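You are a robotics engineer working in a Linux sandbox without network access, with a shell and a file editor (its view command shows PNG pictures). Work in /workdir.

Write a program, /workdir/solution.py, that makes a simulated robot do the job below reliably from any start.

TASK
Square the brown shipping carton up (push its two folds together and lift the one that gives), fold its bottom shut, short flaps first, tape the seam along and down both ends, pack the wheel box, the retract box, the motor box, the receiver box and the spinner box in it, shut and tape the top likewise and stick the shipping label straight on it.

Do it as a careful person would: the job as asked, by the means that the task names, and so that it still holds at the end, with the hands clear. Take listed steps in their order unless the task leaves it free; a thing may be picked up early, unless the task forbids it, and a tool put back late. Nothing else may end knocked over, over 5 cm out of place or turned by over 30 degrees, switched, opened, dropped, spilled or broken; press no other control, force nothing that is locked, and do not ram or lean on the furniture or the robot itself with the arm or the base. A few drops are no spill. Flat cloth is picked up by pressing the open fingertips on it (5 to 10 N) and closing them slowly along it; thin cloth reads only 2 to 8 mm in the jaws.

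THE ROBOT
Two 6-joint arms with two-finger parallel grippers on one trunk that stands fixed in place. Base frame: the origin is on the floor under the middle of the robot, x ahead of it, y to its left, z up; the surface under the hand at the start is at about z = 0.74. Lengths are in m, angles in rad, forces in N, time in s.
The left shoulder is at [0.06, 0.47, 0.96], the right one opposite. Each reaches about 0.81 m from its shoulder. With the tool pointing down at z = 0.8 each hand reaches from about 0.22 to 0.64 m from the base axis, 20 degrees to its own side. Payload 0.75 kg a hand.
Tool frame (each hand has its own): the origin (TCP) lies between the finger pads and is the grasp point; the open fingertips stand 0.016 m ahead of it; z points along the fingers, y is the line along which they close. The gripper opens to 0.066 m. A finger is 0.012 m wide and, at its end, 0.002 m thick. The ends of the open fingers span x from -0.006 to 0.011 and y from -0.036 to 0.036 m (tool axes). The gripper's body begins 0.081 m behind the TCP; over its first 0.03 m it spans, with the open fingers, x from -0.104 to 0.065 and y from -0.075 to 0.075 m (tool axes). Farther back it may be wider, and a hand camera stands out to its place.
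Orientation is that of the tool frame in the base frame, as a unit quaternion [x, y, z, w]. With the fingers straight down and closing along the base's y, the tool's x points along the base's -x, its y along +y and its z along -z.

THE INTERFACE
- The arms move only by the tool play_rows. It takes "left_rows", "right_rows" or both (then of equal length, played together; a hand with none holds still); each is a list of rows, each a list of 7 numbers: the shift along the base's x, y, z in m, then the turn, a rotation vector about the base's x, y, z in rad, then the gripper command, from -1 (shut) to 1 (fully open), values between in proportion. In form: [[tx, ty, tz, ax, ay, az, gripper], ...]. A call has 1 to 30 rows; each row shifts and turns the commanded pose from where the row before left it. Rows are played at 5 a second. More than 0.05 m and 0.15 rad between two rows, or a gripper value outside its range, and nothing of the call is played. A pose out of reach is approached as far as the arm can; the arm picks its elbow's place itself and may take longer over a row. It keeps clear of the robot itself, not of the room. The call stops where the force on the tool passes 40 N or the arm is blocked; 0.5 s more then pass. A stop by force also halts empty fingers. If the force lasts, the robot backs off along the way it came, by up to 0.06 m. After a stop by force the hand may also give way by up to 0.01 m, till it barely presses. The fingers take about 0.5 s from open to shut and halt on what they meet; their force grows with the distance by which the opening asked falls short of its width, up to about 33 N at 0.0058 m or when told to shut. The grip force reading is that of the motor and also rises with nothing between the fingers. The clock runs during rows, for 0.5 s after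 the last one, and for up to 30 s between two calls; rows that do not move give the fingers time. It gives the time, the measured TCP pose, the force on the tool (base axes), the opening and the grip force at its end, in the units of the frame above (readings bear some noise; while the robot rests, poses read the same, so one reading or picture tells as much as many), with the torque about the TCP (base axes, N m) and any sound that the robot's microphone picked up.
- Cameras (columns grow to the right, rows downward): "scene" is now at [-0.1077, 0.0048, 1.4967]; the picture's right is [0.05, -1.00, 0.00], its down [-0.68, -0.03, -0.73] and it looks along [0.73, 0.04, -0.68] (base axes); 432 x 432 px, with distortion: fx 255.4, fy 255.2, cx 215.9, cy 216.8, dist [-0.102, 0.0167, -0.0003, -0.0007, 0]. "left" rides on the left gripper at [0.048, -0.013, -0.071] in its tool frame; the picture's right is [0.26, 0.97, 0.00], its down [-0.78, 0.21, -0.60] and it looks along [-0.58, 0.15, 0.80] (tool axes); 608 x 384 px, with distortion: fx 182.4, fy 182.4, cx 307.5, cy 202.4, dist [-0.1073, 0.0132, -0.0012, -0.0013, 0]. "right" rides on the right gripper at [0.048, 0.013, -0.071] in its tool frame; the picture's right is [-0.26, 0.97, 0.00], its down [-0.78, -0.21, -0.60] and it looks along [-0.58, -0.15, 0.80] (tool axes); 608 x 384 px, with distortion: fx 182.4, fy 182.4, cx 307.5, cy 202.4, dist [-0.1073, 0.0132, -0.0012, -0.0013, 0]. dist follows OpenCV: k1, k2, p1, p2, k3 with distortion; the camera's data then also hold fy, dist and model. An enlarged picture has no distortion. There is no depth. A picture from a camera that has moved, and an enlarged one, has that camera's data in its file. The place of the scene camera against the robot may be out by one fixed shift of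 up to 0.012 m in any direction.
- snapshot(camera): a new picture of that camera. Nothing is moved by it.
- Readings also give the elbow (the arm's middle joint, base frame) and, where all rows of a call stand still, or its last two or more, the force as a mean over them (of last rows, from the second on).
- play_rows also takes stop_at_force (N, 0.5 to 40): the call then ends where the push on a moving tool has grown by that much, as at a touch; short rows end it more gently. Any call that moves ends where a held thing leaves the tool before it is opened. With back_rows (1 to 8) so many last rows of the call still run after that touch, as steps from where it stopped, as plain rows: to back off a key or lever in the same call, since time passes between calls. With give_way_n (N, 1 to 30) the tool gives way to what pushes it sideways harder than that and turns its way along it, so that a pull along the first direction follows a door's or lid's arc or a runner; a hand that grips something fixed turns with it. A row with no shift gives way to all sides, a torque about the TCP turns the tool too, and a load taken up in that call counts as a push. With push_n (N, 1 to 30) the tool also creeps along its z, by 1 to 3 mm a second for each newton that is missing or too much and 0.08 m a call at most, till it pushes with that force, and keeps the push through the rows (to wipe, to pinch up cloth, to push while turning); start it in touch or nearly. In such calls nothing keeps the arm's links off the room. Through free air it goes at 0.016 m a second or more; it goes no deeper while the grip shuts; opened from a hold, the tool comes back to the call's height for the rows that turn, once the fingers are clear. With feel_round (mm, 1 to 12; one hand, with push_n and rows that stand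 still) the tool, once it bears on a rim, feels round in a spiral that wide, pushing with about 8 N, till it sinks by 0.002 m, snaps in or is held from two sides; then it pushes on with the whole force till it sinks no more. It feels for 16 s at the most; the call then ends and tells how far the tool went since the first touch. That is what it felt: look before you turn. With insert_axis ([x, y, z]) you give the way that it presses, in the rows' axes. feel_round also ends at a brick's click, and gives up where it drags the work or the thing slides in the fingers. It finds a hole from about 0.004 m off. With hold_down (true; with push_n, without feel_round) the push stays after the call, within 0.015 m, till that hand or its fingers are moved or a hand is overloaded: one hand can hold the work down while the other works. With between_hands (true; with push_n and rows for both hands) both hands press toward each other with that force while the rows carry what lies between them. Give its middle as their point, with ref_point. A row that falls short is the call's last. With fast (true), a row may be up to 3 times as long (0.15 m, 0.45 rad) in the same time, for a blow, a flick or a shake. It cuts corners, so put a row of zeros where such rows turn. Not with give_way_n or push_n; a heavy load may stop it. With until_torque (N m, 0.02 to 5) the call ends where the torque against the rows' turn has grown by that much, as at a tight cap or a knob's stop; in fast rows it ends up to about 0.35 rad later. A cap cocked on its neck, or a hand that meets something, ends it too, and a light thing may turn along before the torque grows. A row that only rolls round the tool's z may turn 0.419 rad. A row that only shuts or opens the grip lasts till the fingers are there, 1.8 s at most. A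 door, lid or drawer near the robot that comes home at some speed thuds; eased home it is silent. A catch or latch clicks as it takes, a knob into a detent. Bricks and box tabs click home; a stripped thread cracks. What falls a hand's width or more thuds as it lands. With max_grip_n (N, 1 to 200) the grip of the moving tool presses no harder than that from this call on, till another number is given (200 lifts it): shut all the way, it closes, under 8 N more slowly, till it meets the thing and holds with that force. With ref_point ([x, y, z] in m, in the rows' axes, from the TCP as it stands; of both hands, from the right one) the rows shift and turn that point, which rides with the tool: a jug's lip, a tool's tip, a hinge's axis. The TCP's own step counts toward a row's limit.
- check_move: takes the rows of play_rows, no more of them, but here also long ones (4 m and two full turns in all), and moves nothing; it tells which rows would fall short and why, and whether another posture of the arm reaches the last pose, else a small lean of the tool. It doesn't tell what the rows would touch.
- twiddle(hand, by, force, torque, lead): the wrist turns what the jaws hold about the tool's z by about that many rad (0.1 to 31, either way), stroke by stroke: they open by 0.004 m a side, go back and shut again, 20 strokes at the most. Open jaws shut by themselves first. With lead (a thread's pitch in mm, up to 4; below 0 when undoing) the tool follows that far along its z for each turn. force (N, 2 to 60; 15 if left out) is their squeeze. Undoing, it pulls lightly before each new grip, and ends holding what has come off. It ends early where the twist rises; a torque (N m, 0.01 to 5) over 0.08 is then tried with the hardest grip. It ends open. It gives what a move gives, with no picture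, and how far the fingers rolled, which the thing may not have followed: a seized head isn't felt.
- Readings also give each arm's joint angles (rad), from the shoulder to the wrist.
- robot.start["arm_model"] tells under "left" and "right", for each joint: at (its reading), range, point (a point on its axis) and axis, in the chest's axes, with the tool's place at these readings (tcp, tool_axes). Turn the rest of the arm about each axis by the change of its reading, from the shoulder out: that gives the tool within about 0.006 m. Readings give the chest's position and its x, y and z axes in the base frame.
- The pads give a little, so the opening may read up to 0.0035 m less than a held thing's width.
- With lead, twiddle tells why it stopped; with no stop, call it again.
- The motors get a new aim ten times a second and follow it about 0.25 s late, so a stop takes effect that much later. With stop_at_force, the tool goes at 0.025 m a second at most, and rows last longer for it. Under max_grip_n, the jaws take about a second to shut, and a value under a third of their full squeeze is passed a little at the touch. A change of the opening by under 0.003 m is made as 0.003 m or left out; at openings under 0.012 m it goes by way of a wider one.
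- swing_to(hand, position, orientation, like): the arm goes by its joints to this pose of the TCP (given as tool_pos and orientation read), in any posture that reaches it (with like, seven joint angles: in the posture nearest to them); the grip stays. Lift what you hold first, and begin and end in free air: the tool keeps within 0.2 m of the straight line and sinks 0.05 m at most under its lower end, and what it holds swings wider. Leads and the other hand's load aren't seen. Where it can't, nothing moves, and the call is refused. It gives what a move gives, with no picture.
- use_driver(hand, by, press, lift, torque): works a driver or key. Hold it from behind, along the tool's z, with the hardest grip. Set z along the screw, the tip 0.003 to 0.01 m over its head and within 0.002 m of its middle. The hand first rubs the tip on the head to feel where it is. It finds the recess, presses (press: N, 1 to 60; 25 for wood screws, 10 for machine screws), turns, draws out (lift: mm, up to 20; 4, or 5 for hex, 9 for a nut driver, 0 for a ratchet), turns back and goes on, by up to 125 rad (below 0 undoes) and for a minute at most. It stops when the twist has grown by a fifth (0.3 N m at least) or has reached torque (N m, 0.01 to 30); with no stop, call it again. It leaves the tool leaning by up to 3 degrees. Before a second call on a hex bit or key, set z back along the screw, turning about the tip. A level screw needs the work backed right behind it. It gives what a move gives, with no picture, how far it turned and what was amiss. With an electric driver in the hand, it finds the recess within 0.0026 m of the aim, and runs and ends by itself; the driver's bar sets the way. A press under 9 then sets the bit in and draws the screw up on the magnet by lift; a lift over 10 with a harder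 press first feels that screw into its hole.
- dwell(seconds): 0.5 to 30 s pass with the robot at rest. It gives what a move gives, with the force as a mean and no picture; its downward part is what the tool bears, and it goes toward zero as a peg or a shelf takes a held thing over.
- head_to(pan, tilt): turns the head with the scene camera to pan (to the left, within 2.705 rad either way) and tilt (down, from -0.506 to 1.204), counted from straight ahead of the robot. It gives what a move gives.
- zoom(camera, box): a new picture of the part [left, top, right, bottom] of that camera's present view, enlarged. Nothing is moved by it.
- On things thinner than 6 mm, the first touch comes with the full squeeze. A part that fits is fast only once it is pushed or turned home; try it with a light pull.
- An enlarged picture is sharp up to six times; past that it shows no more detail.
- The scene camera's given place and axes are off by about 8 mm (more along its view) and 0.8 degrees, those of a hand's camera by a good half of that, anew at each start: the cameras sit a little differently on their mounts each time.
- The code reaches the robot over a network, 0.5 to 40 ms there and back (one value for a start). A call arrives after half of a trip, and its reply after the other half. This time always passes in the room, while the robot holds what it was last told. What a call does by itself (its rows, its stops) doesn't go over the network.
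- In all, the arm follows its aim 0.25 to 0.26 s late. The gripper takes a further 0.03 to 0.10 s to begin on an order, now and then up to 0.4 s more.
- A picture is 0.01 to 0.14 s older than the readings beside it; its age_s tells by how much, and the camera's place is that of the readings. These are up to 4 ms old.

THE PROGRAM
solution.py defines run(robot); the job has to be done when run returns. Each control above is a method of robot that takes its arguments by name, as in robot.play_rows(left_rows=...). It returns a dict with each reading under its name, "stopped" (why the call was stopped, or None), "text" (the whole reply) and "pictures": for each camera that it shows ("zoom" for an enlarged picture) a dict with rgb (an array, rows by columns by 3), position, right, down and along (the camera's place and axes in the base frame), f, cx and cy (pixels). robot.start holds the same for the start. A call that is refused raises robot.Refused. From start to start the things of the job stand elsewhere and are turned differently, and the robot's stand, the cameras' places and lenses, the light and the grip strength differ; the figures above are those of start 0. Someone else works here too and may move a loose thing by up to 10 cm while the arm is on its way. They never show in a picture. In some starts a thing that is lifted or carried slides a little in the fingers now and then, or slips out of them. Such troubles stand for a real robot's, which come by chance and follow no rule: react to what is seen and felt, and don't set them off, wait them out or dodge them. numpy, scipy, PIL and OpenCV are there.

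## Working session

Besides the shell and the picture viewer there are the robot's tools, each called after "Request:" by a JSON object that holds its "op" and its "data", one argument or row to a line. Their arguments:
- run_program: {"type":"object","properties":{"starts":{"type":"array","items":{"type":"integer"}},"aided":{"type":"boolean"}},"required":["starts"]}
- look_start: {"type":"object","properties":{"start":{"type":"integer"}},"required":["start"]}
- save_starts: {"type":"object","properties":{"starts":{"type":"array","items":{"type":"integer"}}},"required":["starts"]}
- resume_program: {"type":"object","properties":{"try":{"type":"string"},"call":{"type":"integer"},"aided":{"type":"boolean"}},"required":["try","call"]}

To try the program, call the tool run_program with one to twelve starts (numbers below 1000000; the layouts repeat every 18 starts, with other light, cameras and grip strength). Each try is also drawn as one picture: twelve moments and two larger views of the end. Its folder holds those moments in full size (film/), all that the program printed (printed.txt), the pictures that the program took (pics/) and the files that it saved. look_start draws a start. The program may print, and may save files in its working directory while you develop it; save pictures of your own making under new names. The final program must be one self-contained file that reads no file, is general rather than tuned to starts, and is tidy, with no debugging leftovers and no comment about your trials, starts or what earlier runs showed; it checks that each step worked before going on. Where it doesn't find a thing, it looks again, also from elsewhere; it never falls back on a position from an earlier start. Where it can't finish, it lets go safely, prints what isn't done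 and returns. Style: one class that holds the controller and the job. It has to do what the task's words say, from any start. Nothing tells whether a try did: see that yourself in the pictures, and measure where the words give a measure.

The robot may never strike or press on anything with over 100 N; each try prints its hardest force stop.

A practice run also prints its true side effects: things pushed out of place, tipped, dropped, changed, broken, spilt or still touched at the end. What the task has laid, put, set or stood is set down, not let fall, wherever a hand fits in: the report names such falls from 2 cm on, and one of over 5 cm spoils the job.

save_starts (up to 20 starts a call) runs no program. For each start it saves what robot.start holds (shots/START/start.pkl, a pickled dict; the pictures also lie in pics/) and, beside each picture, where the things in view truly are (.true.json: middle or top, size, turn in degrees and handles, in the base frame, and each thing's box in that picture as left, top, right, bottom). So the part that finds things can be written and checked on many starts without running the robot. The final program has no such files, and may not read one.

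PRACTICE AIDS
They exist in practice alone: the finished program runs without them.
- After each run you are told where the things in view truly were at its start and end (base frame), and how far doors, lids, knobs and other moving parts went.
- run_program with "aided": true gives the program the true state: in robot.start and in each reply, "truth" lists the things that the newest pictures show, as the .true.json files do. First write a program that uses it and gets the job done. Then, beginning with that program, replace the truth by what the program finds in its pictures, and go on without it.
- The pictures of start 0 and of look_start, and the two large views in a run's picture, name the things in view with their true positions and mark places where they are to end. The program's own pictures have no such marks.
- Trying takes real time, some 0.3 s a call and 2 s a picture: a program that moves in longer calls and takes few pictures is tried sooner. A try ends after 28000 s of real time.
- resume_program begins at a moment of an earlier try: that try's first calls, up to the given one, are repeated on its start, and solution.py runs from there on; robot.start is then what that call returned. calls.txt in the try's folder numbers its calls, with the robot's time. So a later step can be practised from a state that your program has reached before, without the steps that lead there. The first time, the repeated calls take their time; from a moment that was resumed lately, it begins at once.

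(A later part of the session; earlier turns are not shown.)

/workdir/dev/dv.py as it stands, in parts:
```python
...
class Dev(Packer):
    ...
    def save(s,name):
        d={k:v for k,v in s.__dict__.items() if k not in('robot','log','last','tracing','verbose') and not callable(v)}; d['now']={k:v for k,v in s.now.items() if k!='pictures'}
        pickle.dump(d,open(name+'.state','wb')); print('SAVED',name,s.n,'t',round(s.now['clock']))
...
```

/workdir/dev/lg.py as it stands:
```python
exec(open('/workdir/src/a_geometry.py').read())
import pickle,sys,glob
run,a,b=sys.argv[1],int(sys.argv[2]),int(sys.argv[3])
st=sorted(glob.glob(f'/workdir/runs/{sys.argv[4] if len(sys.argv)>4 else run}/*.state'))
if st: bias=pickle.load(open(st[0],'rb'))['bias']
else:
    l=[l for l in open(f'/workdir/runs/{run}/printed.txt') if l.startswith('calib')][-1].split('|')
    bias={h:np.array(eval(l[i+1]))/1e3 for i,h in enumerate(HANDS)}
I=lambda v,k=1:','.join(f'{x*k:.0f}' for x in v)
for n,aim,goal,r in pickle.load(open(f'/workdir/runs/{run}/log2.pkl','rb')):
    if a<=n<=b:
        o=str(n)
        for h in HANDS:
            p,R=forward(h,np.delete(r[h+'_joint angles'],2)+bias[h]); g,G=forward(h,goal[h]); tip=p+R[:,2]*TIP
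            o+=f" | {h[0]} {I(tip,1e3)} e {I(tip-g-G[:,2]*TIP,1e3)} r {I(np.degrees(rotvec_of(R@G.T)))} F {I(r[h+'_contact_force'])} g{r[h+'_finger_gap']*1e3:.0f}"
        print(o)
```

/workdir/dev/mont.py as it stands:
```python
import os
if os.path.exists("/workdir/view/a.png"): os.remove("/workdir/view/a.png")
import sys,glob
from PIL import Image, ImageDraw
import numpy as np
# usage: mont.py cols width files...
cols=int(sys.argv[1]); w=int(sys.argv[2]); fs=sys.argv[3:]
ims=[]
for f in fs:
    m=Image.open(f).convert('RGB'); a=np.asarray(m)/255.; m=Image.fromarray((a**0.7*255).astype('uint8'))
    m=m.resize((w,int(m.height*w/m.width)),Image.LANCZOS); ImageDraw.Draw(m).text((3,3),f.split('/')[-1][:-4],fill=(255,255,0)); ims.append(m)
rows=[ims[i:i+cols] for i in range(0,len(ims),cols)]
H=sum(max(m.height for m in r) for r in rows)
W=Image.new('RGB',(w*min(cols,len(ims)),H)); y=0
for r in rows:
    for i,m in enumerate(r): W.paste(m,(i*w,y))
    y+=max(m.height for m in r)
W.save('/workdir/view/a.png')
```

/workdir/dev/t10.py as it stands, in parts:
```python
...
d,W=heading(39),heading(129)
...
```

```bash
cd /workdir; sed -n '1,26p;196,412p' src/e_carton.py; python3 dev/lg.py 133_start97 527 590 | awk '$1<535||$1>555' | cut -c1-125; grep -A6 'SAVED 18' runs/133_start97/printed.txt | cut -c1-150
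```

```text
    # The carton

    def axes(self):
        """The carton's middle on the floor, the way of its seam and the way to the left of that."""
        return vec(*self.place[:2], 0), heading(self.place[2]), heading(self.place[2] + 90)

    def near(self, x, y, seam, within):
        return np.linalg.norm((self.place[:3] - vec(x, y, seam)) * vec(1, 1, 0.002)) < within

    def insist(self, action, done, failure):
        for _ in range(3):
            if done():
                return
            action()
        if not done():
            raise RuntimeError(failure)

    def hover(self, poses):
        """Bring the hands to the poses that the function gives, anew if the carton has been moved meanwhile."""
        for _ in range(4):
            self.travel(**poses())
            if self.survey(['scene']) < 0.012:
                return
        raise RuntimeError('the carton does not stay in its place')

        raise RuntimeError('the carton does not open and stand square')

    def on_flap(self, index, angle, radius, gap):
        """A point that is `gap` off the outer face of an upper flap at this angle."""
        c, d, W = self.axes()
        out, hinge = (-W, d, W, -d)[index], self.middle()[2] + TALL + BOARD * (index % 2 == 0)
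        return (c + out * ((WIDE, LONG)[index % 2] - radius * sin(angle) + gap * cos(angle))
                + Z * (hinge + radius * cos(angle) + gap * sin(angle)))

    def start_short_flaps(self):
        """Fold the short flaps part way with the pad of one open finger each: the walls shear under a push that can slide."""
        def pads(angle, gap=0.004, radius=0.06):
            c, d, W = self.axes()
            lean = np.interp(angle, [10, 65], [4, 28])
            return {h: tip_at(self.on_flap(2 - side, angle, radius, gap), leaning(d * side * lean, x=W), 0.003, 0.02 * side)
                    for h, side in SIDE.items()}

        self.jaws.update(left=0.2, right=0.2)
        self.hover(lambda: pads(0, 0.014, 0.11))
        self.settle(*HANDS, within=0.003)
        self.glide(0.02, **pads(0, 0.014))
        self.glide(0.01, **in_step([pads(angle) for angle in range(5, 76, 10)]))
        self.glide(**in_step([pads(55), pads(35, 0.012), pads(30, 0.04, 0.11)]))
        self.upper[1::2] = 35
        self.park(*HANDS)
        self.survey(shear=10, flaps=6)

    def short_flap_tips(self, angle, gap=0.004, radius=0.06):
        lean = np.interp(angle, [130, 150, 170], [20, 0, -15])
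        radius = radius if angle <= 130 else 0.045
        outs = {h: self.axes()[1] * SIDE[h] for h in HANDS}
        return {h: tip_at(self.on_flap(2 - SIDE[h], angle, radius, gap), leaning(out * lean, x=-out), 0.008)
                for h, out in outs.items()}

    def fold_short_flaps(self):
        """Bend both short flaps far into the carton, so that they spring back no farther than to level."""
        tips = self.short_flap_tips
        self.jaws.update(left=-1, right=-1)
        self.hover(lambda: tips(20, 0.045, 0.08))
        self.glide(0.02, **tips(25, 0.02))
        self.settle(*HANDS, within=0.003)
        self.glide(**in_step([tips(angle) for angle in range(30, 131, 10)]))
        self.glide(0.008, **in_step([tips(angle) for angle in (140, 150, 160, 170, 170)]))
        if max(np.linalg.norm(self.miss(h)[:3]) for h in HANDS) > 0.025:
            raise RuntimeError('the short flaps do not fold in')
        self.glide(0.02, **in_step([tips(150), tips(125)]))
        self.rise(self.middle()[2] + 0.17, *HANDS)
        self.upper[1::2] = 95
        self.park(*HANDS)
        self.survey(flaps=3)

    def carry(self, goal):
        """Move the open carton by its left long flap."""
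        def grasp(place, rise):
            d, W, out = heading(place[2]), heading(place[2] + 90), -self.upper[2]
            spot = vec(*place[:2], top + rise) + W * (WIDE + BOARD / 2 + (FLAP - 0.015) * sin(out))
            return tip_at(spot, leaning(d * 12, x=d))

        top = self.middle()[2] + TALL + BOARD + FLAP
        self.jaws['left'] = 0.2
        self.hover(lambda: {'left': grasp(self.place, 0.03)})
        self.settle('left', within=0.003)
        self.glide(left=grasp(self.place, -0.03))
        self.grip(left=-1)
        self.glide(left=[grasp(self.place[:3] + (goal - self.place[:3]) * t, 0.012) for t in (0, 0.33, 0.66, 1)])
        self.place[:3] = goal
        self.glide(0.012, left=grasp(self.place, -0.028))
        self.grip(left=0.2)
        self.rise(top + 0.05, 'left')
        self.park('left')
        self.survey(flaps=3)

    def long_flap_tips(self, angle, gap=0.004, radius=0.057):
        """On the packed carton they are abreast of the finger that holds the far short flap, lest the carton turn about it."""
        c, d, W = self.axes()
        left, right = (self.on_flap(index, angle, radius, gap) + d * 0.03 * bool(self.packed) for index in (2, 0))
        return {'left': tip_at(left, leaning(W * (33 if self.stance == 'upright' else 38), x=-d), 0.003),
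                'right': tip_at(right, leaning(-W * 30 - d * (24 if self.packed else 18), y=d), 0.003)}

    def flare_long_flaps(self):
        """Bend the long flaps outward to make room for the hand."""
        def tips(angle, gap=-0.005, radius=0.068):
            return self.long_flap_tips(angle, gap, radius)

        self.jaws.update(left=-1, right=-1)
        self.hover(lambda: tips(-25, -0.03, 0.13))
        self.glide(**tips(0, -0.022, 0.1))
        self.settle(*HANDS, within=0.003)
        self.glide(0.015, **in_step([tips(0, -0.018)] + [tips(-angle) for angle in range(0, 51, 10)]))
        self.glide(**in_step([tips(-25, -0.02), tips(-25, -0.03, 0.13)]))
        self.upper[::2] = -15
        self.park(*HANDS)
        self.survey(flaps=8)

    def flare(self):
        """The outermost angle at which a long flap may stand."""
        return min(self.upper[::2].min(), -15 if self.packed else 0)

    def fold_long_flaps(self, *hands):
        def tips(angle, *where):
            return {h: self.long_flap_tips(angle, *where)[h] for h in hands}

        start = self.flare()
        self.glide(**tips(start, 0.014))
        self.settle(*hands)
        self.creep(0.005, **in_step([tips(angle) for angle in np.linspace(start, 20, 4)]))
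        self.creep(0.01, **in_step([tips(angle) for angle in range(30, 81, 10)]))
        self.relax(*hands)
        self.glide(0.01, dict.fromkeys(hands, -Z * (14 if self.packed else 9)), **in_step([tips(90), tips(95), tips(95)]))

    def leave_long_flaps(self):
        self.relax(*HANDS)
        way_out = [self.long_flap_tips(angle, 0.015) for angle in range(90, 29, -10)] + [self.long_flap_tips(20, 0.04, 0.12)]
        self.glide(**in_step(way_out))
        self.upper[:] = 48, 90, 48, 90
        self.park(*HANDS)
        self.tell_apart(*FLAP_STATES[-3:])
        if self.upper.min() < 30:
            raise RuntimeError('a flap does not stay folded')

    def crease_long_flaps(self):
        """Fold both at once, so that the pushes cancel; one that is creased already is pressed down first to hold the carton."""
        creased = [h for h in HANDS if self.upper[1 + SIDE[h]] > 30]
        self.jaws.update(left=-1, right=-1)
        self.hover(lambda: self.long_flap_tips(self.flare(), 0.035, 0.115))
        for hands in filter(None, (creased, [h for h in HANDS if h not in creased])):
            self.fold_long_flaps(*hands)
        self.leave_long_flaps()

    def fold_top(self):
        """The boxes leave the far short flap no room to be bent in, so it is held down till a long flap lies on it."""
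        def far(angle, gap=0.004, radius=0.06):
            c, d, W = self.axes()
            return tip_at(self.on_flap(1, angle, radius, gap) + W * 0.035, leaning(d * 20 + W * 8, x=-W), 0.003)

        def tips(angle, *where):
            return {'left': far(min(angle, 93), *where), 'right': self.short_flap_tips(angle, *where)['right']}

        self.bring_to_tape_place()
        if self.upper[::2].max() > 30:
            return self.crease_long_flaps()
        self.jaws.update(left=-1, right=-1)
        self.hover(lambda: tips(0, 0.025, 0.11))
        self.glide(0.02, **tips(0, 0.02))
        self.settle(*HANDS, within=0.003)
        self.glide(**in_step([tips(angle) for angle in range(0, 101, 10)]))
        self.glide(0.01, {'left': -Z * 14}, left=[far(93)] * 2)
        self.glide(0.008, right=[tips(angle)['right'] for angle in (110, 120, 130, 140)])
        self.glide(0.008, {'right': -self.axes()[1] * 5}, right=[tips(angle)['right'] for angle in (150, 160, 170, 170)])
        if np.linalg.norm(self.miss('right')[:3]) > 0.05:
            raise RuntimeError('the near short flap does not fold in')
        self.glide(0.02, right=[tips(angle)['right'] for angle in (150, 125)])
        for hand in ('right', 'left'):
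            outside = self.long_flap_tips(self.flare(), 0.03, 0.115)[hand]
            self.rise(self.top() + 0.14, hand)
            self.travel(**{hand: shifted(outside, Z * 0.04)})
            self.glide(**{hand: outside})
            self.fold_long_flaps(hand)
        self.leave_long_flaps()

    def seam_hold(self, rise, lean=36, askew=52):
        c, d, W = self.axes()
        way = heading(self.place[2] - 180 + askew)
        return tip_at(c + d * 0.033 + Z * (self.top() + rise), leaning(way * lean, x=way), 0.011)

    def top(self):
        return self.middle()[2] + TALL + 2 * BOARD

    def hold_long_flaps(self):
        """Push the creased long flaps shut, one finger of the right hand on each, leaning so far that the tips slide."""
        self.jaws['right'] = 1
        for _ in range(3):
            self.hover(lambda: {'right': self.seam_hold(0.08, 42, 10)})
            self.settle('right')
            self.glide(0.01, right=self.seam_hold(0.04, 42, 10))
            self.glide(0.01, {'right': -Z * 7}, right=self.seam_hold(0.02, 42, 10))
            self.glide(0.01, {'right': -Z * 14}, right=[self.seam_hold(0, 42, 10)] * 2 + [self.seam_hold(0)] * 2)
            if self.miss('right')[2] < 0.008 and self.both_held():
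                self.upper = np.full(4, 90.0)
                self.survey(['scene'], shear=3, flaps=3)
                return
            self.rise(self.top() + 0.08, 'right')
            self.park('right')
            self.survey(shear=3, flaps=10)
        raise RuntimeError('the long flaps do not shut')

    def both_held(self):
        """Whether neither long flap is seen to have slipped off its finger."""
        views, before, qualities = [self.look(c, self.middle(), 0.55) for c in ('scene', 'left')], self.upper, []
        for self.upper in np.array([[48, 90, 90, 90], [90, 90, 48, 90], [90, 90, 90, 90]], float):
            qualities.append(self.match(views, shear=3, flaps=3)[2])
        self.upper = before
        return qualities[-1] > max(qualities) - 0.03

    def corner_tips(self, place, z, roll, lean, gap=0.0):
        """Poses with two opposite corners of the carton each between the pads of a hand, rolled about that diagonal."""
        axes = turn(Z, place[2] + DIAGONAL) @ turn(X, roll) @ turn(Z, 45 - DIAGONAL)
        out, across, up = axes.T
        corner = axes @ turn(Z, -45) @ vec(LONG + BOARD, WIDE + BOARD, 0) + out * (gap - 0.017)
        return {h: tip_at(vec(*place[:2], z) + corner * side,
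                          frame(-out * side * cos(lean) - up * sin(lean), y=across * side), 0.003) for h, side in SIDE.items()}

    def slide_by_corners(self, goal):
        def tips(gap=0.0, rise=0.0):
            return self.corner_tips(self.place, self.top() - 0.03 + rise, 0, 52, gap)

        self.jaws.update(left=0.2, right=0.2)
        self.hover(lambda: tips(0.035, 0.11))
        self.glide(**tips(0.022))
        self.settle(*HANDS, within=0.004, tries=1)
        for place in (self.place[:3], goal):
            self.place[:3] = place
            self.glide(0.008, {h: -heading(place[2] + DIAGONAL) * 4 * SIDE[h] for h in HANDS}, **in_step([tips(), tips()]))
        self.glide(0.02, **in_step([tips(0.025), tips(0.035, 0.13)]))
        self.park(*HANDS)
        self.survey(flaps=5)

528 | l 328,377,1054 e -2,-3,10 r -1,1,-0 F 1,0,-0 g66 | r 330,-378,1050 e -0,2,6 r 1,1,-0 F 7,2,3 g66
530 | l 419,242,925 e -4,-1,-2 r 1,1,1 F -2,0,2 g40 | r 348,-95,927 e 1,-1,-1 r -2,1,-1 F 1,0,3 g40
532 | l 429,233,914 e 7,2,97 r -2,-1,3 F 0,0,-4 g40 | r 345,-91,877 e -3,-11,60 r -2,1,-0 F 0,1,-6 g40
533 | l 430,232,917 e 1,-0,2 r -0,-0,0 F 0,-0,-3 g60 | r 346,-92,879 e 1,-0,2 r -0,0,-0 F -0,1,-4 g60
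534 | l 434,231,1052 e 5,-2,4 r -0,-0,0 F 1,-1,-4 g60 | r 350,-89,1044 e 5,2,6 r 0,-0,-0 F 1,1,-6 g60
556 | l 446,195,944 e -2,6,-7 r -0,-2,-7 F -6,2,0 g0 | r 259,-45,939 e 0,-2,-10 r -1,0,-0 F -2,-6,0 g0
557 | l 448,190,939 e -0,0,-12 r 1,1,-0 F -4,3,-0 g0 | r 259,-45,938 e 1,-2,-10 r -1,0,0 F -3,-8,-2 g0
559 | l 442,188,890 e -2,2,-11 r 1,1,-0 F 2,-0,2 g0 | r 260,-42,889 e -1,-3,-10 r -1,0,0 F 1,1,3 g0
560 | l 442,187,891 e -3,2,-10 r 1,1,-0 F -1,0,-4 g0 | r 260,-43,889 e -1,-4,-9 r -1,1,-1 F 1,3,-4 g0
561 | l 444,186,898 e -0,1,-4 r 0,0,-0 F 2,-1,-4 g0 | r 261,-40,895 e 0,-1,-3 r -0,0,-0 F 0,1,-4 g0
562 | l 446,185,901 e 1,0,0 r -0,-0,0 F 3,-1,-4 g0 | r 262,-39,899 e 1,0,1 r -0,-0,0 F 0,-0,-5 g0
563 | l 392,131,848 e 6,1,6 r -0,-1,0 F 0,1,6 g0 | r 314,22,838 e -5,6,6 r 1,-0,1 F -1,2,6 g0
564 | l 389,132,838 e 3,2,-4 r 0,-0,0 F 2,-2,12 g0 | r 315,22,838 e -4,6,6 r 1,-0,1 F -2,2,6 g0
565 | l 389,132,838 e 3,2,-4 r 0,-0,0 F 1,-1,12 g0 | r 309,1,821 e 11,5,13 r 2,-1,0 F 0,-4,8 g0
566 | l 377,122,838 e -9,-9,-4 r -0,0,-1 F -2,-4,12 g0 | r 292,-9,821 e 8,9,21 r 3,-1,-0 F 4,4,16 g0
567 | l 377,122,838 e -9,-9,-4 r -0,0,-1 F -1,-4,13 g0 | r 316,12,810 e 3,2,2 r 0,-0,-0 F 5,10,-2 g0
568 | l 377,122,838 e -9,-9,-4 r -0,0,-1 F -1,-4,12 g0 | r 312,7,950 e -1,-3,-17 r -2,1,-0 F 2,1,-6 g0
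569 | l 377,122,838 e -9,-9,-4 r -0,0,-1 F -2,-4,12 g0 | r 446,-6,967 e -45,18,-20 r -5,-36,52 F -10,-8,-3 g0
570 | l 377,122,838 e -9,-8,-4 r -0,0,-1 F -1,-4,13 g0 | r 488,-25,972 e -3,-1,-15 r -1,2,0 F -13,-9,-2 g0
571 | l 377,122,837 e -9,-8,-5 r 0,1,-1 F -1,-3,12 g0 | r 488,-26,935 e -2,-1,-13 r -1,1,0 F 1,0,4 g0
572 | l 377,123,837 e -9,-8,-5 r 0,1,-1 F -1,-5,12 g0 | r 466,-3,883 e -3,-1,-12 r -1,1,0 F 1,1,4 g0
573 | l 377,123,837 e -9,-8,-5 r 0,1,-1 F -1,-4,13 g0 | r 466,-3,884 e -4,-1,-11 r -1,1,0 F 8,4,-1 g0
574 | l 377,123,837 e -9,-8,-5 r 0,1,-1 F -2,-4,12 g0 | r 468,-3,888 e -1,-1,-8 r -1,0,0 F 6,4,-4 g0
575 | l 377,123,837 e -9,-8,-5 r 0,1,-1 F -0,-4,13 g0 | r 470,-3,895 e -0,-1,-0 r -0,0,-0 F 4,3,-5 g0
576 | l 377,123,837 e -9,-8,-5 r 0,1,-1 F -1,-3,12 g0 | r 466,2,896 e -0,0,-1 r 0,0,-0 F 4,2,-3 g0
577 | l 377,123,837 e -9,-8,-5 r 0,1,-1 F -2,-3,13 g0 | r 465,3,898 e 2,-2,1 r -0,0,-0 F 2,-1,-5 g0
578 | l 377,123,837 e -9,-8,-5 r 0,1,-1 F -1,-3,12 g0 | r 464,6,899 e 3,-2,-0 r 0,-0,-0 F 5,2,-3 g0
579 | l 377,123,837 e -9,-8,-5 r 0,1,-1 F -2,-2,12 g0 | r 461,8,898 e 4,-3,-2 r -0,-0,-1 F 4,1,-3 g0
580 | l 377,123,837 e -9,-8,-5 r 0,1,-1 F -2,-4,12 g0 | r 461,9,900 e 5,-4,-0 r -0,-0,-1 F 10,6,-2 g0
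581 | l 376,123,836 e -10,-8,-5 r 0,1,-1 F -3,-3,12 g0 | r 457,14,902 e 4,-2,1 r 0,-0,-1 F 10,2,0 g0
582 | l 376,123,836 e -10,-8,-5 r 0,1,-1 F -2,-2,13 g0 | r 457,15,901 e 7,-4,1 r 0,-0,-1 F 11,4,-0 g0
583 | l 376,123,836 e -10,-8,-5 r 0,1,-1 F -2,-3,13 g0 | r 456,15,900 e 8,-7,-1 r -0,0,-1 F 9,-1,-0 g0
584 | l 375,123,837 e -10,-7,-4 r 0,1,-1 F -2,-1,15 g0 | r 457,17,900 e 12,-8,-1 r -0,-1,-1 F 10,-3,0 g0
585 | l 375,124,837 e -11,-6,-4 r 0,1,-1 F -4,1,16 g0 | r 455,17,901 e 12,-10,1 r -0,-0,-1 F 5,-9,-1 g0
586 | l 374,125,837 e -12,-5,-5 r 0,1,-1 F -5,1,19 g0 | r 454,21,901 e 14,-9,2 r 0,-0,-2 F 14,-7,3 g0
587 | l 375,125,839 e -11,-5,-3 r 0,1,-1 F 1,-0,2 g0 | r 458,19,899 e 25,-18,3 r 0,-1,-3 F 1,-2,-1 g0
588 | l 371,122,841 e -15,-9,-1 r 0,2,-1 F -4,1,4 g20 | r 461,17,898 e 2,-2,-0 r -0,-0,-0 F 3,1,0 g20
589 | l 383,122,1045 e -3,-9,3 r -0,1,-1 F 2,-0,-3 g20 | r 437,11,1042 e -3,8,-5 r -1,1,1 F -0,1,-4 g20
590 | l 383,121,1047 e -3,-9,6 r -0,1,-1 F 1,-1,-2 g20 | r 325,-376,1055 e -5,4,11 r -1,1,1 F 7,2,2 g66
SAVED 18stow 494 t 569
   [516] f150 see1 q0.75 385,75,41,88 u -14,1,-15,3: ktf=-16 fbf=90 ftf=-15 lw=92 true 384,80,792 yaw 41
   f164 feel spinner q0.17 err along 1 -> 3 age 0
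[529] stowed spinner 388,81,805 yaw -50.0 tilt 4 | s,w 6,3 age 0 g 66 hand 330,-378,1066 e 0,2,6 T 0,0,0,0,0,0
SAVED 19stow 529 t 609
   [531] f166 see1 q0.82 385,75,41,88 u -15,1,-15,3: kbf=90 ktf=-16 ftf=-15 lw=92 true 384,80,792 yaw 41
  <532 play_rows> stopped in row 4 (left hand): the force on the tool passed its limit at 40 N (the readings are from after the stop); the commanded p
```

```bash
cd /workdir; python3 dev/mont.py 1 1400 runs/133_start97/fit179.jpg runs/133_start97/fit191.jpg runs/133_start97/fit203.jpg; for r in 96 98 100; do n=$(grep 'SAVED 19stow' runs/133_start$r/printed.txt | awk '{print $3}'); echo $r; python3 dev/lg.py 133_start$r $((n+1)) $((n+36)) | awk '/g0/' | sed -n '5,10p;20,32p' | sed 's/ r [-0-9,]* F/ F/g; s/ g0//g'; done | head -42
```

```text
96
546 | l 455,180,899 e -1,-0,-2 F 2,-1,-4 | r 260,-35,897 e -0,-1,-2 F 1,1,-5
547 | l 398,135,846 e 4,7,4 F 1,2,6 | r 314,22,838 e -7,5,5 F -1,1,6
548 | l 397,136,838 e 3,7,-4 F 2,0,10 | r 314,22,838 e -7,5,6 F -2,1,7
549 | l 396,135,837 e 2,7,-4 F 1,1,10 | r 306,-1,813 e 6,0,5 F -1,-5,4
550 | l 391,131,837 e -3,3,-4 F -0,0,12 | r 281,-16,797 e -4,-1,-3 F -1,-6,1
551 | l 391,131,837 e -3,3,-4 F 0,0,11 | r 314,11,807 e -1,-1,-0 F 4,10,-3
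561 | l 391,131,838 e -3,2,-4 F -0,-0,12 | r 471,-8,896 e 1,-0,1 F 6,4,-2
562 | l 391,131,838 e -3,2,-4 F -0,-0,12 | r 469,-6,896 e 1,-1,-0 F 7,5,-0
563 | l 391,131,838 e -3,2,-4 F 0,0,12 | r 467,-5,895 e 1,-2,-2 F -2,-2,-4
564 | l 391,131,838 e -3,2,-4 F 0,-0,12 | r 466,-2,900 e 3,-2,2 F 6,3,-4
565 | l 391,131,838 e -3,2,-4 F 1,0,12 | r 465,1,900 e 4,-2,1 F 4,1,-1
566 | l 391,131,838 e -3,2,-4 F 0,-0,11 | r 463,5,901 e 4,-2,1 F 8,2,-2
567 | l 392,131,838 e -3,3,-4 F -1,-0,12 | r 458,6,900 e 3,-4,-1 F 5,-1,-2
568 | l 392,131,838 e -3,3,-4 F 0,0,12 | r 453,14,902 e 0,1,2 F 0,-4,-2
569 | l 392,131,838 e -3,3,-4 F -1,-0,12 | r 451,16,900 e 0,0,-1 F 8,3,-1
570 | l 392,131,838 e -3,3,-4 F 0,0,12 | r 447,19,902 e -1,0,2 F -3,-7,0
571 | l 392,131,838 e -3,3,-4 F 0,-0,12 | r 446,22,902 e 1,-0,3 F -1,-6,2
572 | l 392,131,838 e -3,3,-4 F -0,0,12 | r 446,25,902 e 4,-0,4 F 1,-5,3
573 | l 392,131,838 e -3,3,-4 F -0,0,12 | r 444,27,895 e 7,-5,0 F 1,-6,4
98
608 | l 457,182,898 e -0,-1,-3 F 10,-6,-1 | r 264,-33,897 e 0,-1,-1 F 2,6,-3
609 | l 455,183,900 e -2,1,-1 F -4,1,-3 | r 264,-33,899 e 1,-0,-0 F 3,8,-2
610 | l 402,138,846 e 5,7,4 F 2,2,7 | r 320,23,836 e -4,4,4 F -1,2,7
611 | l 399,139,837 e 3,8,-5 F 4,-0,9 | r 321,23,835 e -4,4,3 F -1,2,6
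612 | l 399,139,837 e 3,8,-5 F 5,-1,11 | r 309,-0,810 e 6,-1,2 F -1,-6,3
613 | l 392,132,837 e -5,1,-5 F 1,-2,11 | r 286,-16,796 e -2,-4,-4 F -2,-7,1
623 | l 393,132,837 e -4,1,-5 F 2,-2,12 | r 472,-4,893 e -0,-1,-3 F -2,-2,-2
624 | l 393,132,837 e -4,1,-5 F 2,-2,11 | r 470,-1,895 e 1,-2,-2 F -2,-2,-3
625 | l 393,132,837 e -4,1,-5 F 1,-1,12 | r 469,1,898 e 3,-3,-1 F 2,1,-5
626 | l 393,132,837 e -4,1,-5 F 1,-1,11 | r 468,4,901 e 4,-3,1 F 9,3,-3
627 | l 393,132,837 e -4,1,-5 F 1,-1,12 | r 466,7,901 e 5,-3,1 F 6,2,-2
628 | l 393,132,837 e -4,1,-5 F 1,-1,12 | r 462,10,901 e 4,-3,0 F 8,1,-3
629 | l 393,132,837 e -4,1,-5 F 1,-1,12 | r 456,17,902 e 1,1,1 F 11,4,-2
630 | l 392,132,837 e -5,2,-5 F 2,-2,12 | r 454,19,902 e 1,-0,1 F -4,-7,-1
631 | l 392,132,837 e -5,2,-5 F 2,-2,12 | r 449,22,901 e -1,-0,1 F -3,-8,-0
632 | l 392,132,837 e -5,2,-5 F 2,-1,12 | r 450,24,903 e 2,-1,3 F -6,-10,2
633 | l 392,132,837 e -5,2,-5 F 1,-2,12 | r 449,27,900 e 3,-1,2 F -3,-9,1
634 | l 392,132,837 e -5,2,-5 F 1,-1,11 | r 444,32,898 e 4,-3,3 F -2,-10,4
635 | l 392,133,837 e -5,2,-5 F 2,-1,12 | r 437,41,892 e 3,-1,2 F 4,-5,4
100
568 | l 456,181,898 e -0,-0,-3 F 6,-3,-4 | r 265,-37,897 e 1,-1,-2 F 4,8,-2
```

View /workdir/view/a.png

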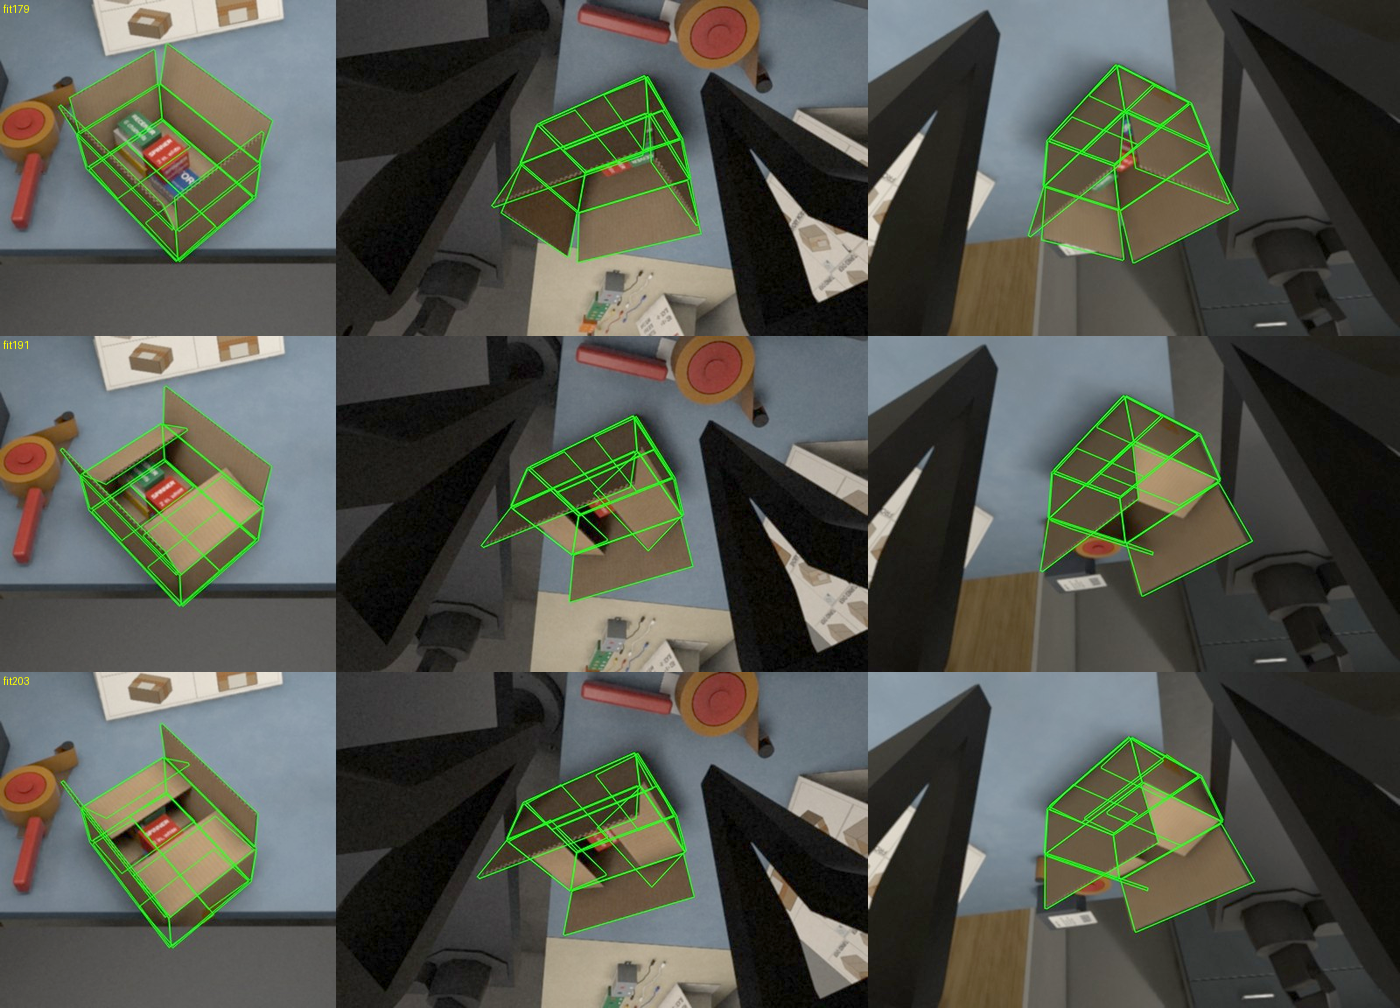

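```bash
cd /workdir; grep -n '^BOXES' -A2 src/b_vision.py | cut -c1-220;  grep -n '^LONG\|^WIDE\|FLAP =' src/*.py | cut -c1-200; grep -h 'stowed' runs/133_start97/printed.txt | cut -c1-80;  grep 'stowed \(spinner\|motor\)' runs/133_start*/printed.txt runs/125_start*/printed.txt | sed 's/runs.1.._start//; s/.printed.txt//; s/ age.*//' | awk '{printf "%s %s z%s y%s t%s s,w %s%s", $1,$3,substr($4,length($4)-2),$6,$8,$11, ($3=="spinner"?"\n":" | ")}' | sed 's/:\[[0-9]*\]//g'; sed -n '/def stow_box/,/^    def [a-z_]*(self/p' src/g_pack.py; python3 dev/mont.py 2 700 runs/133_start97/fit166.jpg $(ls runs/133_start97/pics/*zoom.png | awk -F'[/_]' '$5>=553 && $5<=554')
```

```text
4:BOXES = {'wheel': vec(0.085, 0.054, 0.03), 'retract': vec(0.08, 0.048, 0.032), 'motor': vec(0.075, 0.054, 0.04),
5-         'receiver': vec(0.066, 0.044, 0.024), 'spinner': vec(0.056, 0.054, 0.042)}
6-LABEL = vec(0.114, 0.076, 0.0004)
src/b_vision.py:2:LONG, WIDE, TALL, FLAP, BOARD = 0.12, 0.085, 0.0467, 0.085, 0.004
[379] stowed wheel 423,113,762 yaw 41.0 tilt 0 | s,w 70,5 age 0 g 66 hand 331,-3
[419] stowed retract 426,117,793 yaw 42.0 tilt 0 | s,w 75,6 age 0 g 66 hand 331,
[455] stowed motor 366,66,766 yaw -138.0 tilt 4 | s,w -5,7 age 0 g 66 hand 331,-
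[494] stowed receiver 438,124,821 yaw -139.0 tilt 0 | s,w 72,3 age 0 g 66 hand 3
[529] stowed spinner 388,81,805 yaw -50.0 tilt 4 | s,w 6,3 age 0 g 66 hand 330,-
100 motor z766 y-139.0 t3 s,w -6,-2 | 100 spinner z806 y-50.0 t3 s,w 3,-2
101 motor z766 y40.0 t3 s,w -11,-2 | 101 spinner z806 y-141.0 t3 s,w -2,-0
102 motor z766 y-138.0 t3 s,w -9,7 | 102 spinner z806 y-47.0 t3 s,w 1,6
103 motor z766 y-139.0 t3 s,w -8,-2 | 103 spinner z806 y130.0 t3 s,w 6,-1
104 motor z766 y42.0 t4 s,w -12,-3 | 104 spinner z806 y42.0 t4 s,w 0,-2
105 motor z767 y41.0 t4 s,w -4,4 | 105 spinner z807 y131.0 t4 s,w 4,2
106 motor z767 y-138.0 t4 s,w -9,1 | 106 spinner z807 y42.0 t4 s,w 3,2
107 motor z766 y40.0 t3 s,w -17,3 | 107 spinner z806 y41.0 t3 s,w -4,4
96 motor z766 y-140.0 t3 s,w -10,-3 | 96 spinner z806 y40.0 t3 s,w 4,-3
97 motor z766 y-138.0 t4 s,w -5,7 | 97 spinner z805 y-50.0 t4 s,w 6,3
98 motor z766 y-139.0 t3 s,w -11,1 | 98 spinner z806 y130.0 t3 s,w 1,2
99 motor z766 y-139.0 t3 s,w -11,-2 | 99 spinner z806 y-139.0 t3 s,w 2,-1
84 motor z766 y-140.0 t3 s,w -7,4 | 84 spinner z806 y-50.0 t3 s,w 3,2
85 motor z766 y-140.0 t4 s,w -7,-1 | 85 spinner z806 y130.0 t4 s,w 6,-2
86 motor z765 y41.0 t3 s,w -11,4 | 86 spinner z806 y40.0 t3 s,w 1,-1
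87 motor z766 y42.0 t3 s,w -7,3 | 87 spinner z807 y131.0 t3 s,w 7,2
88 motor z766 y-139.0 t3 s,w -14,6 | 88 spinner z806 y40.0 t3 s,w 2,7
90 motor z766 y41.0 t3 s,w -8,0 | 90 spinner z806 y-49.0 t3 s,w 7,-2
91 motor z766 y-140.0 t3 s,w -8,3 | 91 spinner z806 y40.0 t3 s,w 5,5
92 motor z766 y-139.0 t4 s,w -4,1 | 92 spinner z807 y-139.0 t4 s,w 8,1
93 motor z766 y42.0 t3 s,w -10,5 | 93 spinner z806 y-140.0 t3 s,w -2,1
95 motor z765 y42.0 t3 s,w -4,-4 | 95 spinner z806 y-137.0 t3 s,w 9,-6
    def stow_box(self, name, held):
        """Lower the held box into the carton, slide it to its place and let go; one that falls short is slid on."""
        def hand(along, lean, level):
            c, d, W = self.axes()
            R = leaning(-d * lean, x=-d)
            corners = placed((np.zeros(3), R @ held[1]), CUBE * BOXES[name])
            return c + d * along + Z * (level - corners[:, 2].min()) - R @ held[0], R

        def set_down(along):
            self.glide(0.008, right=[hand(along, lean, level + 0.004), hand(along, lean, level - 0.003)])
            if self.miss('right')[2] > 0.018:
                raise RuntimeError(f'the {name} box does not go into the carton')
            self.grip(right=1)
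            self.relax('right')
            self.box = None
            self.glide(right=[hand(along, lean, level + 0.03), hand(*sinking, max(level + 0.04, rim - 0.075)), hand(0.0, 28, rim + 0.035)])

        under, _, sinking, (berth, lean) = STOWAGE[name]
        level = TABLE + 2 * BOARD + 0.001
        while under:
            level, under = level + BOXES[under][2], STOWAGE[under][0]
        rim = self.middle()[2] + TALL + BOARD + FLAP
        self.rise(rim + 0.11, 'right')
        self.hover(lambda: {'right': hand(0.0, 28, rim + 0.08)})
        self.glide(right=hand(0.0, 28, rim + 0.025))
        self.settle('right', within=0.003)
        picked, held = held, self.feel_box(name, held)
        if np.linalg.norm(offset(picked, held)[3:]) > 0.33:
            raise RuntimeError(f'the {name} box has swung in the fingers')
        try:
            self.glide(right=[hand(0.0, 28, rim), hand(*sinking, rim - 0.075)])
            self.settle('right')
            self.glide(0.015, right=hand(*sinking, level + 0.02))
            self.settle('right')
        except RuntimeError:
            if self.gap('right') > 0.01:
                raise
            self.grip(right=1)
            self.glide(0.015, right=hand(*sinking, level + 0.005))
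            self.grip(4, right=-1)
        self.glide(0.008, right=hand(*sinking, level + 0.005))
        set_down(berth)
        c, d, W = self.axes()
        guess = np.r_[(c + d * berth)[:2], self.place[2], level + BOXES[name][2] / 2]
        seen, quality = self.fit_box(name, self.look('right'), [guess], vec(0.012, 0.008, 6, 0.002))
        if quality > 0.6 and (along := (seen[:2] - c[:2]) @ d[:2]) < min(berth, 0.01) - 0.01:
            self.glide(right=[hand(*sinking, max(level + 0.04, rim - 0.075)), hand(berth, lean, level + 0.035)])
            self.settle('right')
            self.glide(0.01, right=hand(berth, lean, level))
            self.grip(4, right=-1)
            set_down(2 * berth - along)
        self.park('right')
        if quality < 0.5 and self.spot_box(name, 'scene') is not None:
            raise RuntimeError(f'the {name} box is not in the carton')

    def return_box(self):
```

```bash
cd /workdir; python3 - <<'E'
from PIL import Image
import glob
fs=['runs/133_start97/fit%d.jpg'%k for k in (150,166,177,179)]+['runs/133_start96/'+sorted(f.split('/')[-1] for f in glob.glob('runs/133_start96/fit*'))[165]]
ims=[Image.open(f).crop((60,40,330,310)).resize((400,400),Image.LANCZOS) for f in fs[:4]]
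W=Image.new('RGB',(1600,400))
for i,m in enumerate(ims): W.paste(m,(400*i,0))
W.save('view/a.png')
E
python3 dev/lg.py 133_start97 517 528 | awk -F'|' '{print $1 "|" $3}'; sed -n '/def pack_box/,$p' src/g_pack.py
```

```text
517 | r 390,78,962 e 1,-0,-14 r -1,1,0 F 9,19,3 g54
518 | r 389,77,976 e 1,-0,1 r 0,-0,-0 F 10,18,2 g54
520 | r 377,69,880 e -1,0,6 r 0,-0,0 F -8,-14,-2 g54
521 | r 377,68,875 e -1,-1,1 r -0,0,-0 F -7,-12,0 g54
522 | r 379,67,828 e 1,-1,-0 r 0,-0,-0 F -0,0,3 g54
523 | r 379,68,816 e 1,-1,3 r 1,-0,0 F 2,3,3 g54
524 | r 391,78,801 e -1,-2,-3 r -0,0,-0 F -9,-14,1 g54
525 | r 392,80,801 e 0,-1,-4 r 0,0,-0 F 2,3,1 g66
526 | r 391,75,973 e 3,-2,-16 r -1,1,-0 F 1,0,-5 g66
528 | r 330,-378,1050 e -0,2,6 r 1,1,-0 F 7,2,3 g66
    def pack_box(self, name):
        for _ in range(8):
            place = self.find_box(name)
            if clearance(place, [(self.place, 2 * vec(LONG, WIDE))]) < 0:
                break
            things = self.neighbours(name)
            if self.box_reach(name, place) < 0 or finger_room(place, things) < 0.006:
                self.draw_box(name, place, self.better_place(name, place, things))
            else:
                self.grip_box(name, place)
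            if self.box:
                self.stow_box(*self.box[:2])
                break
            self.rise(0.88, 'right')
            self.park('right')
        else:
            raise RuntimeError(f'the {name} box cannot be taken')
        self.packed.add(name)

    def feel_box(self, name, held):
        """How the box sits in the fingers, as the hand camera sees it; it may have slid or swung."""
        def pose_of(x):
            return compose((vec(x[0], 0, x[1]), turn(Y, x[2])), held)

        def draw(x):
            return [project(view, placed(compose(self.pose('right'), pose_of(x)), CUBE[None] * BOXES[name]))]

        view = self.look('right')
        like = likeness(view, 'shaded white' if name == 'retract' else name)
        fits = [fit(draw, guess, guess, vec(0.005, 0.003, 5), [view], [like], (14, 8, 5, 3))
                for guess in [vec(0, slid, swing) for slid in (0, 0.01) for swing in range(-12, 61, 12)]]
        x, quality = max(fits, key=lambda found: found[1] - 0.1 * (abs(found[0][2]) > 10))
        return pose_of(x) if quality > 0.45 else held

    def stow_box(self, name, held):
        """Lower the held box into the carton, slide it to its place and let go; one that falls short is slid on."""
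        def hand(along, lean, level):
            c, d, W = self.axes()
            R = leaning(-d * lean, x=-d)
            corners = placed((np.zeros(3), R @ held[1]), CUBE * BOXES[name])
            return c + d * along + Z * (level - corners[:, 2].min()) - R @ held[0], R

        def set_down(along):
            self.glide(0.008, right=[hand(along, lean, level + 0.004), hand(along, lean, level - 0.003)])
            if self.miss('right')[2] > 0.018:
                raise RuntimeError(f'the {name} box does not go into the carton')
            self.grip(right=1)
            self.relax('right')
            self.box = None
            self.glide(right=[hand(along, lean, level + 0.03), hand(*sinking, max(level + 0.04, rim - 0.075)), hand(0.0, 28, rim + 0.035)])

        under, _, sinking, (berth, lean) = STOWAGE[name]
        level = TABLE + 2 * BOARD + 0.001
        while under:
            level, under = level + BOXES[under][2], STOWAGE[under][0]
        rim = self.middle()[2] + TALL + BOARD + FLAP
        self.rise(rim + 0.11, 'right')
        self.hover(lambda: {'right': hand(0.0, 28, rim + 0.08)})
        self.glide(right=hand(0.0, 28, rim + 0.025))
        self.settle('right', within=0.003)
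        picked, held = held, self.feel_box(name, held)
        if np.linalg.norm(offset(picked, held)[3:]) > 0.33:
            raise RuntimeError(f'the {name} box has swung in the fingers')
        try:
            self.glide(right=[hand(0.0, 28, rim), hand(*sinking, rim - 0.075)])
            self.settle('right')
            self.glide(0.015, right=hand(*sinking, level + 0.02))
            self.settle('right')
        except RuntimeError:
            if self.gap('right') > 0.01:
                raise
            self.grip(right=1)
            self.glide(0.015, right=hand(*sinking, level + 0.005))
            self.grip(4, right=-1)
        self.glide(0.008, right=hand(*sinking, level + 0.005))
        set_down(berth)
        c, d, W = self.axes()
        guess = np.r_[(c + d * berth)[:2], self.place[2], level + BOXES[name][2] / 2]
        seen, quality = self.fit_box(name, self.look('right'), [guess], vec(0.012, 0.008, 6, 0.002))
        if quality > 0.6 and (along := (seen[:2] - c[:2]) @ d[:2]) < min(berth, 0.01) - 0.01:
            self.glide(right=[hand(*sinking, max(level + 0.04, rim - 0.075)), hand(berth, lean, level + 0.035)])
            self.settle('right')
            self.glide(0.01, right=hand(berth, lean, level))
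            self.grip(4, right=-1)
            set_down(2 * berth - along)
        self.park('right')
        if quality < 0.5 and self.spot_box(name, 'scene') is not None:
            raise RuntimeError(f'the {name} box is not in the carton')

    def return_box(self):
        """Set the held box down where it was taken from, on its lowest edge if it has swung."""
        name, held, home = self.box
        if self.gap('right') > 0.03:
            self.travel(right=shifted(home, Z * 0.13))
            corners = placed(compose(home, self.feel_box(name, held)), CUBE * BOXES[name])
            self.glide(0.015, right=shifted(home, Z * (TABLE - corners[:, 2].min())))
            self.grip(right=1)
            self.rise(0.88, 'right')
        self.box = None
```

View /workdir/view/a.png

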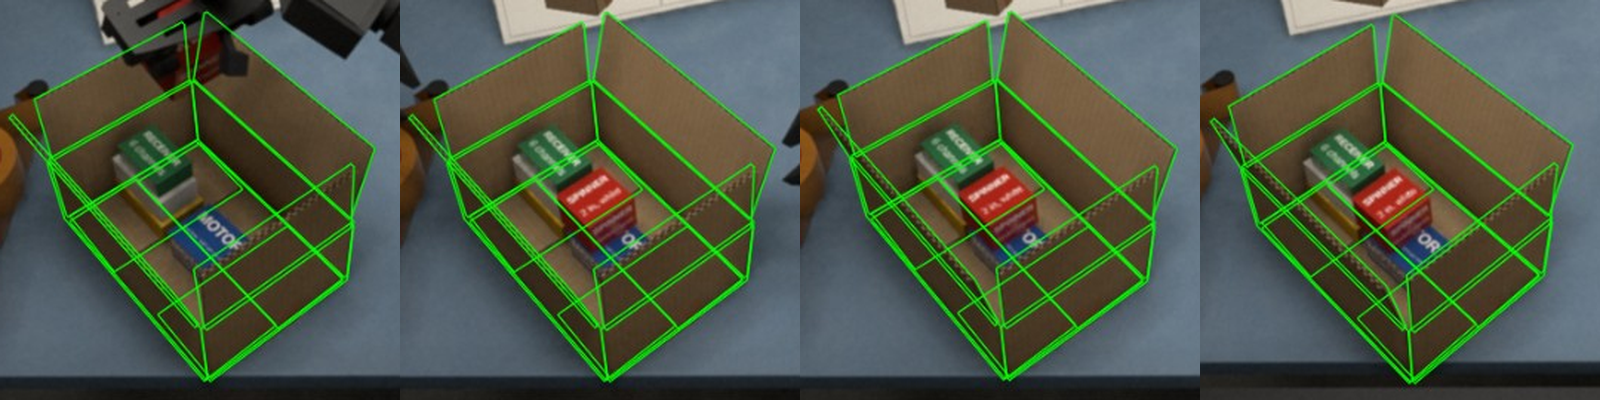

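```bash
cd /workdir; sed -n '/SAVED 16/,/SAVED 19/p' runs/133_start97/printed.txt | cut -c1-130; python3 dev/lg.py 133_start97 478 493 | awk -F'|' '{print $1 "|" $3}'
```

```text
SAVED 16stow 419 t 496
   f107 motor right q0.74 err 1,-1 0 z -2
   f109 motor right q0.72 err 1,0 -0 z -5
   [437] f110 see1 q0.78 374,64,41,88 u -15,1,-15,3: kbf=90 ktf=-16 ftf=-15 lw=92 true 374,68,792 yaw 41
   f124 feel motor q0.28 err along 4 -> 1 age 0
[455] stowed motor 366,66,766 yaw -138.0 tilt 4 | s,w -5,7 age 0 g 66 hand 331,-378,1065 e 1,2,5 T 0,0,0,0,0,0
SAVED 17stow 455 t 530
   [476] f130 see1 q0.78 386,75,40,88 u -14,1,-15,3: ktf=-16 fbf=90 ftf=-15 lw=92 rbf=90 true 384,80,792 yaw 41
   [478] f131 see1 q0.78 385,75,40,88 u -14,1,-15,3: ktf=-16 fbf=90 ftf=-15 lw=92 rbf=90 true 384,80,792 yaw 41
   f145 feel receiver q0.38 err along 3 -> 0 age 0
[494] stowed receiver 438,124,821 yaw -139.0 tilt 0 | s,w 72,3 age 0 g 66 hand 329,-379,1067 e -1,1,7 T 0,0,0,0,0,0
SAVED 18stow 494 t 569
   [516] f150 see1 q0.75 385,75,41,88 u -14,1,-15,3: ktf=-16 fbf=90 ftf=-15 lw=92 true 384,80,792 yaw 41
   f164 feel spinner q0.17 err along 1 -> 3 age 0
[529] stowed spinner 388,81,805 yaw -50.0 tilt 4 | s,w 6,3 age 0 g 66 hand 330,-378,1066 e 0,2,6 T 0,0,0,0,0,0
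SAVED 19stow 529 t 609
479 | r 383,72,951 e 1,1,-15 r -1,1,0 F 9,17,2 g42
480 | r 381,71,964 e 0,-0,-1 r -0,0,-0 F 4,8,-1 g42
482 | r 412,99,871 e -2,0,8 r 0,-0,0 F -7,-14,-0 g42
483 | r 415,101,867 e 1,2,4 r 1,-0,-0 F 1,2,3 g42
484 | r 413,99,859 e -1,-0,-4 r -0,0,-0 F -4,-9,0 g42
485 | r 413,98,862 e -1,-1,-2 r -1,0,0 F -4,-7,-3 g42
486 | r 413,98,862 e -1,-1,-2 r -1,0,0 F 1,0,-2 g42
487 | r 413,99,839 e -1,-0,0 r 0,-0,0 F 1,3,3 g42
488 | r 413,98,824 e -1,-1,-0 r -0,0,0 F -0,2,3 g42
489 | r 438,119,819 e -1,-1,2 r -0,-0,0 F -7,-11,8 g42
490 | r 438,120,819 e -0,-0,2 r -0,-0,0 F 3,3,0 g66
491 | r 384,73,960 e 0,-1,-14 r -1,1,0 F 1,2,-4 g66
493 | r 329,-379,1051 e -1,1,7 r 1,1,-0 F 6,2,3 g66
```

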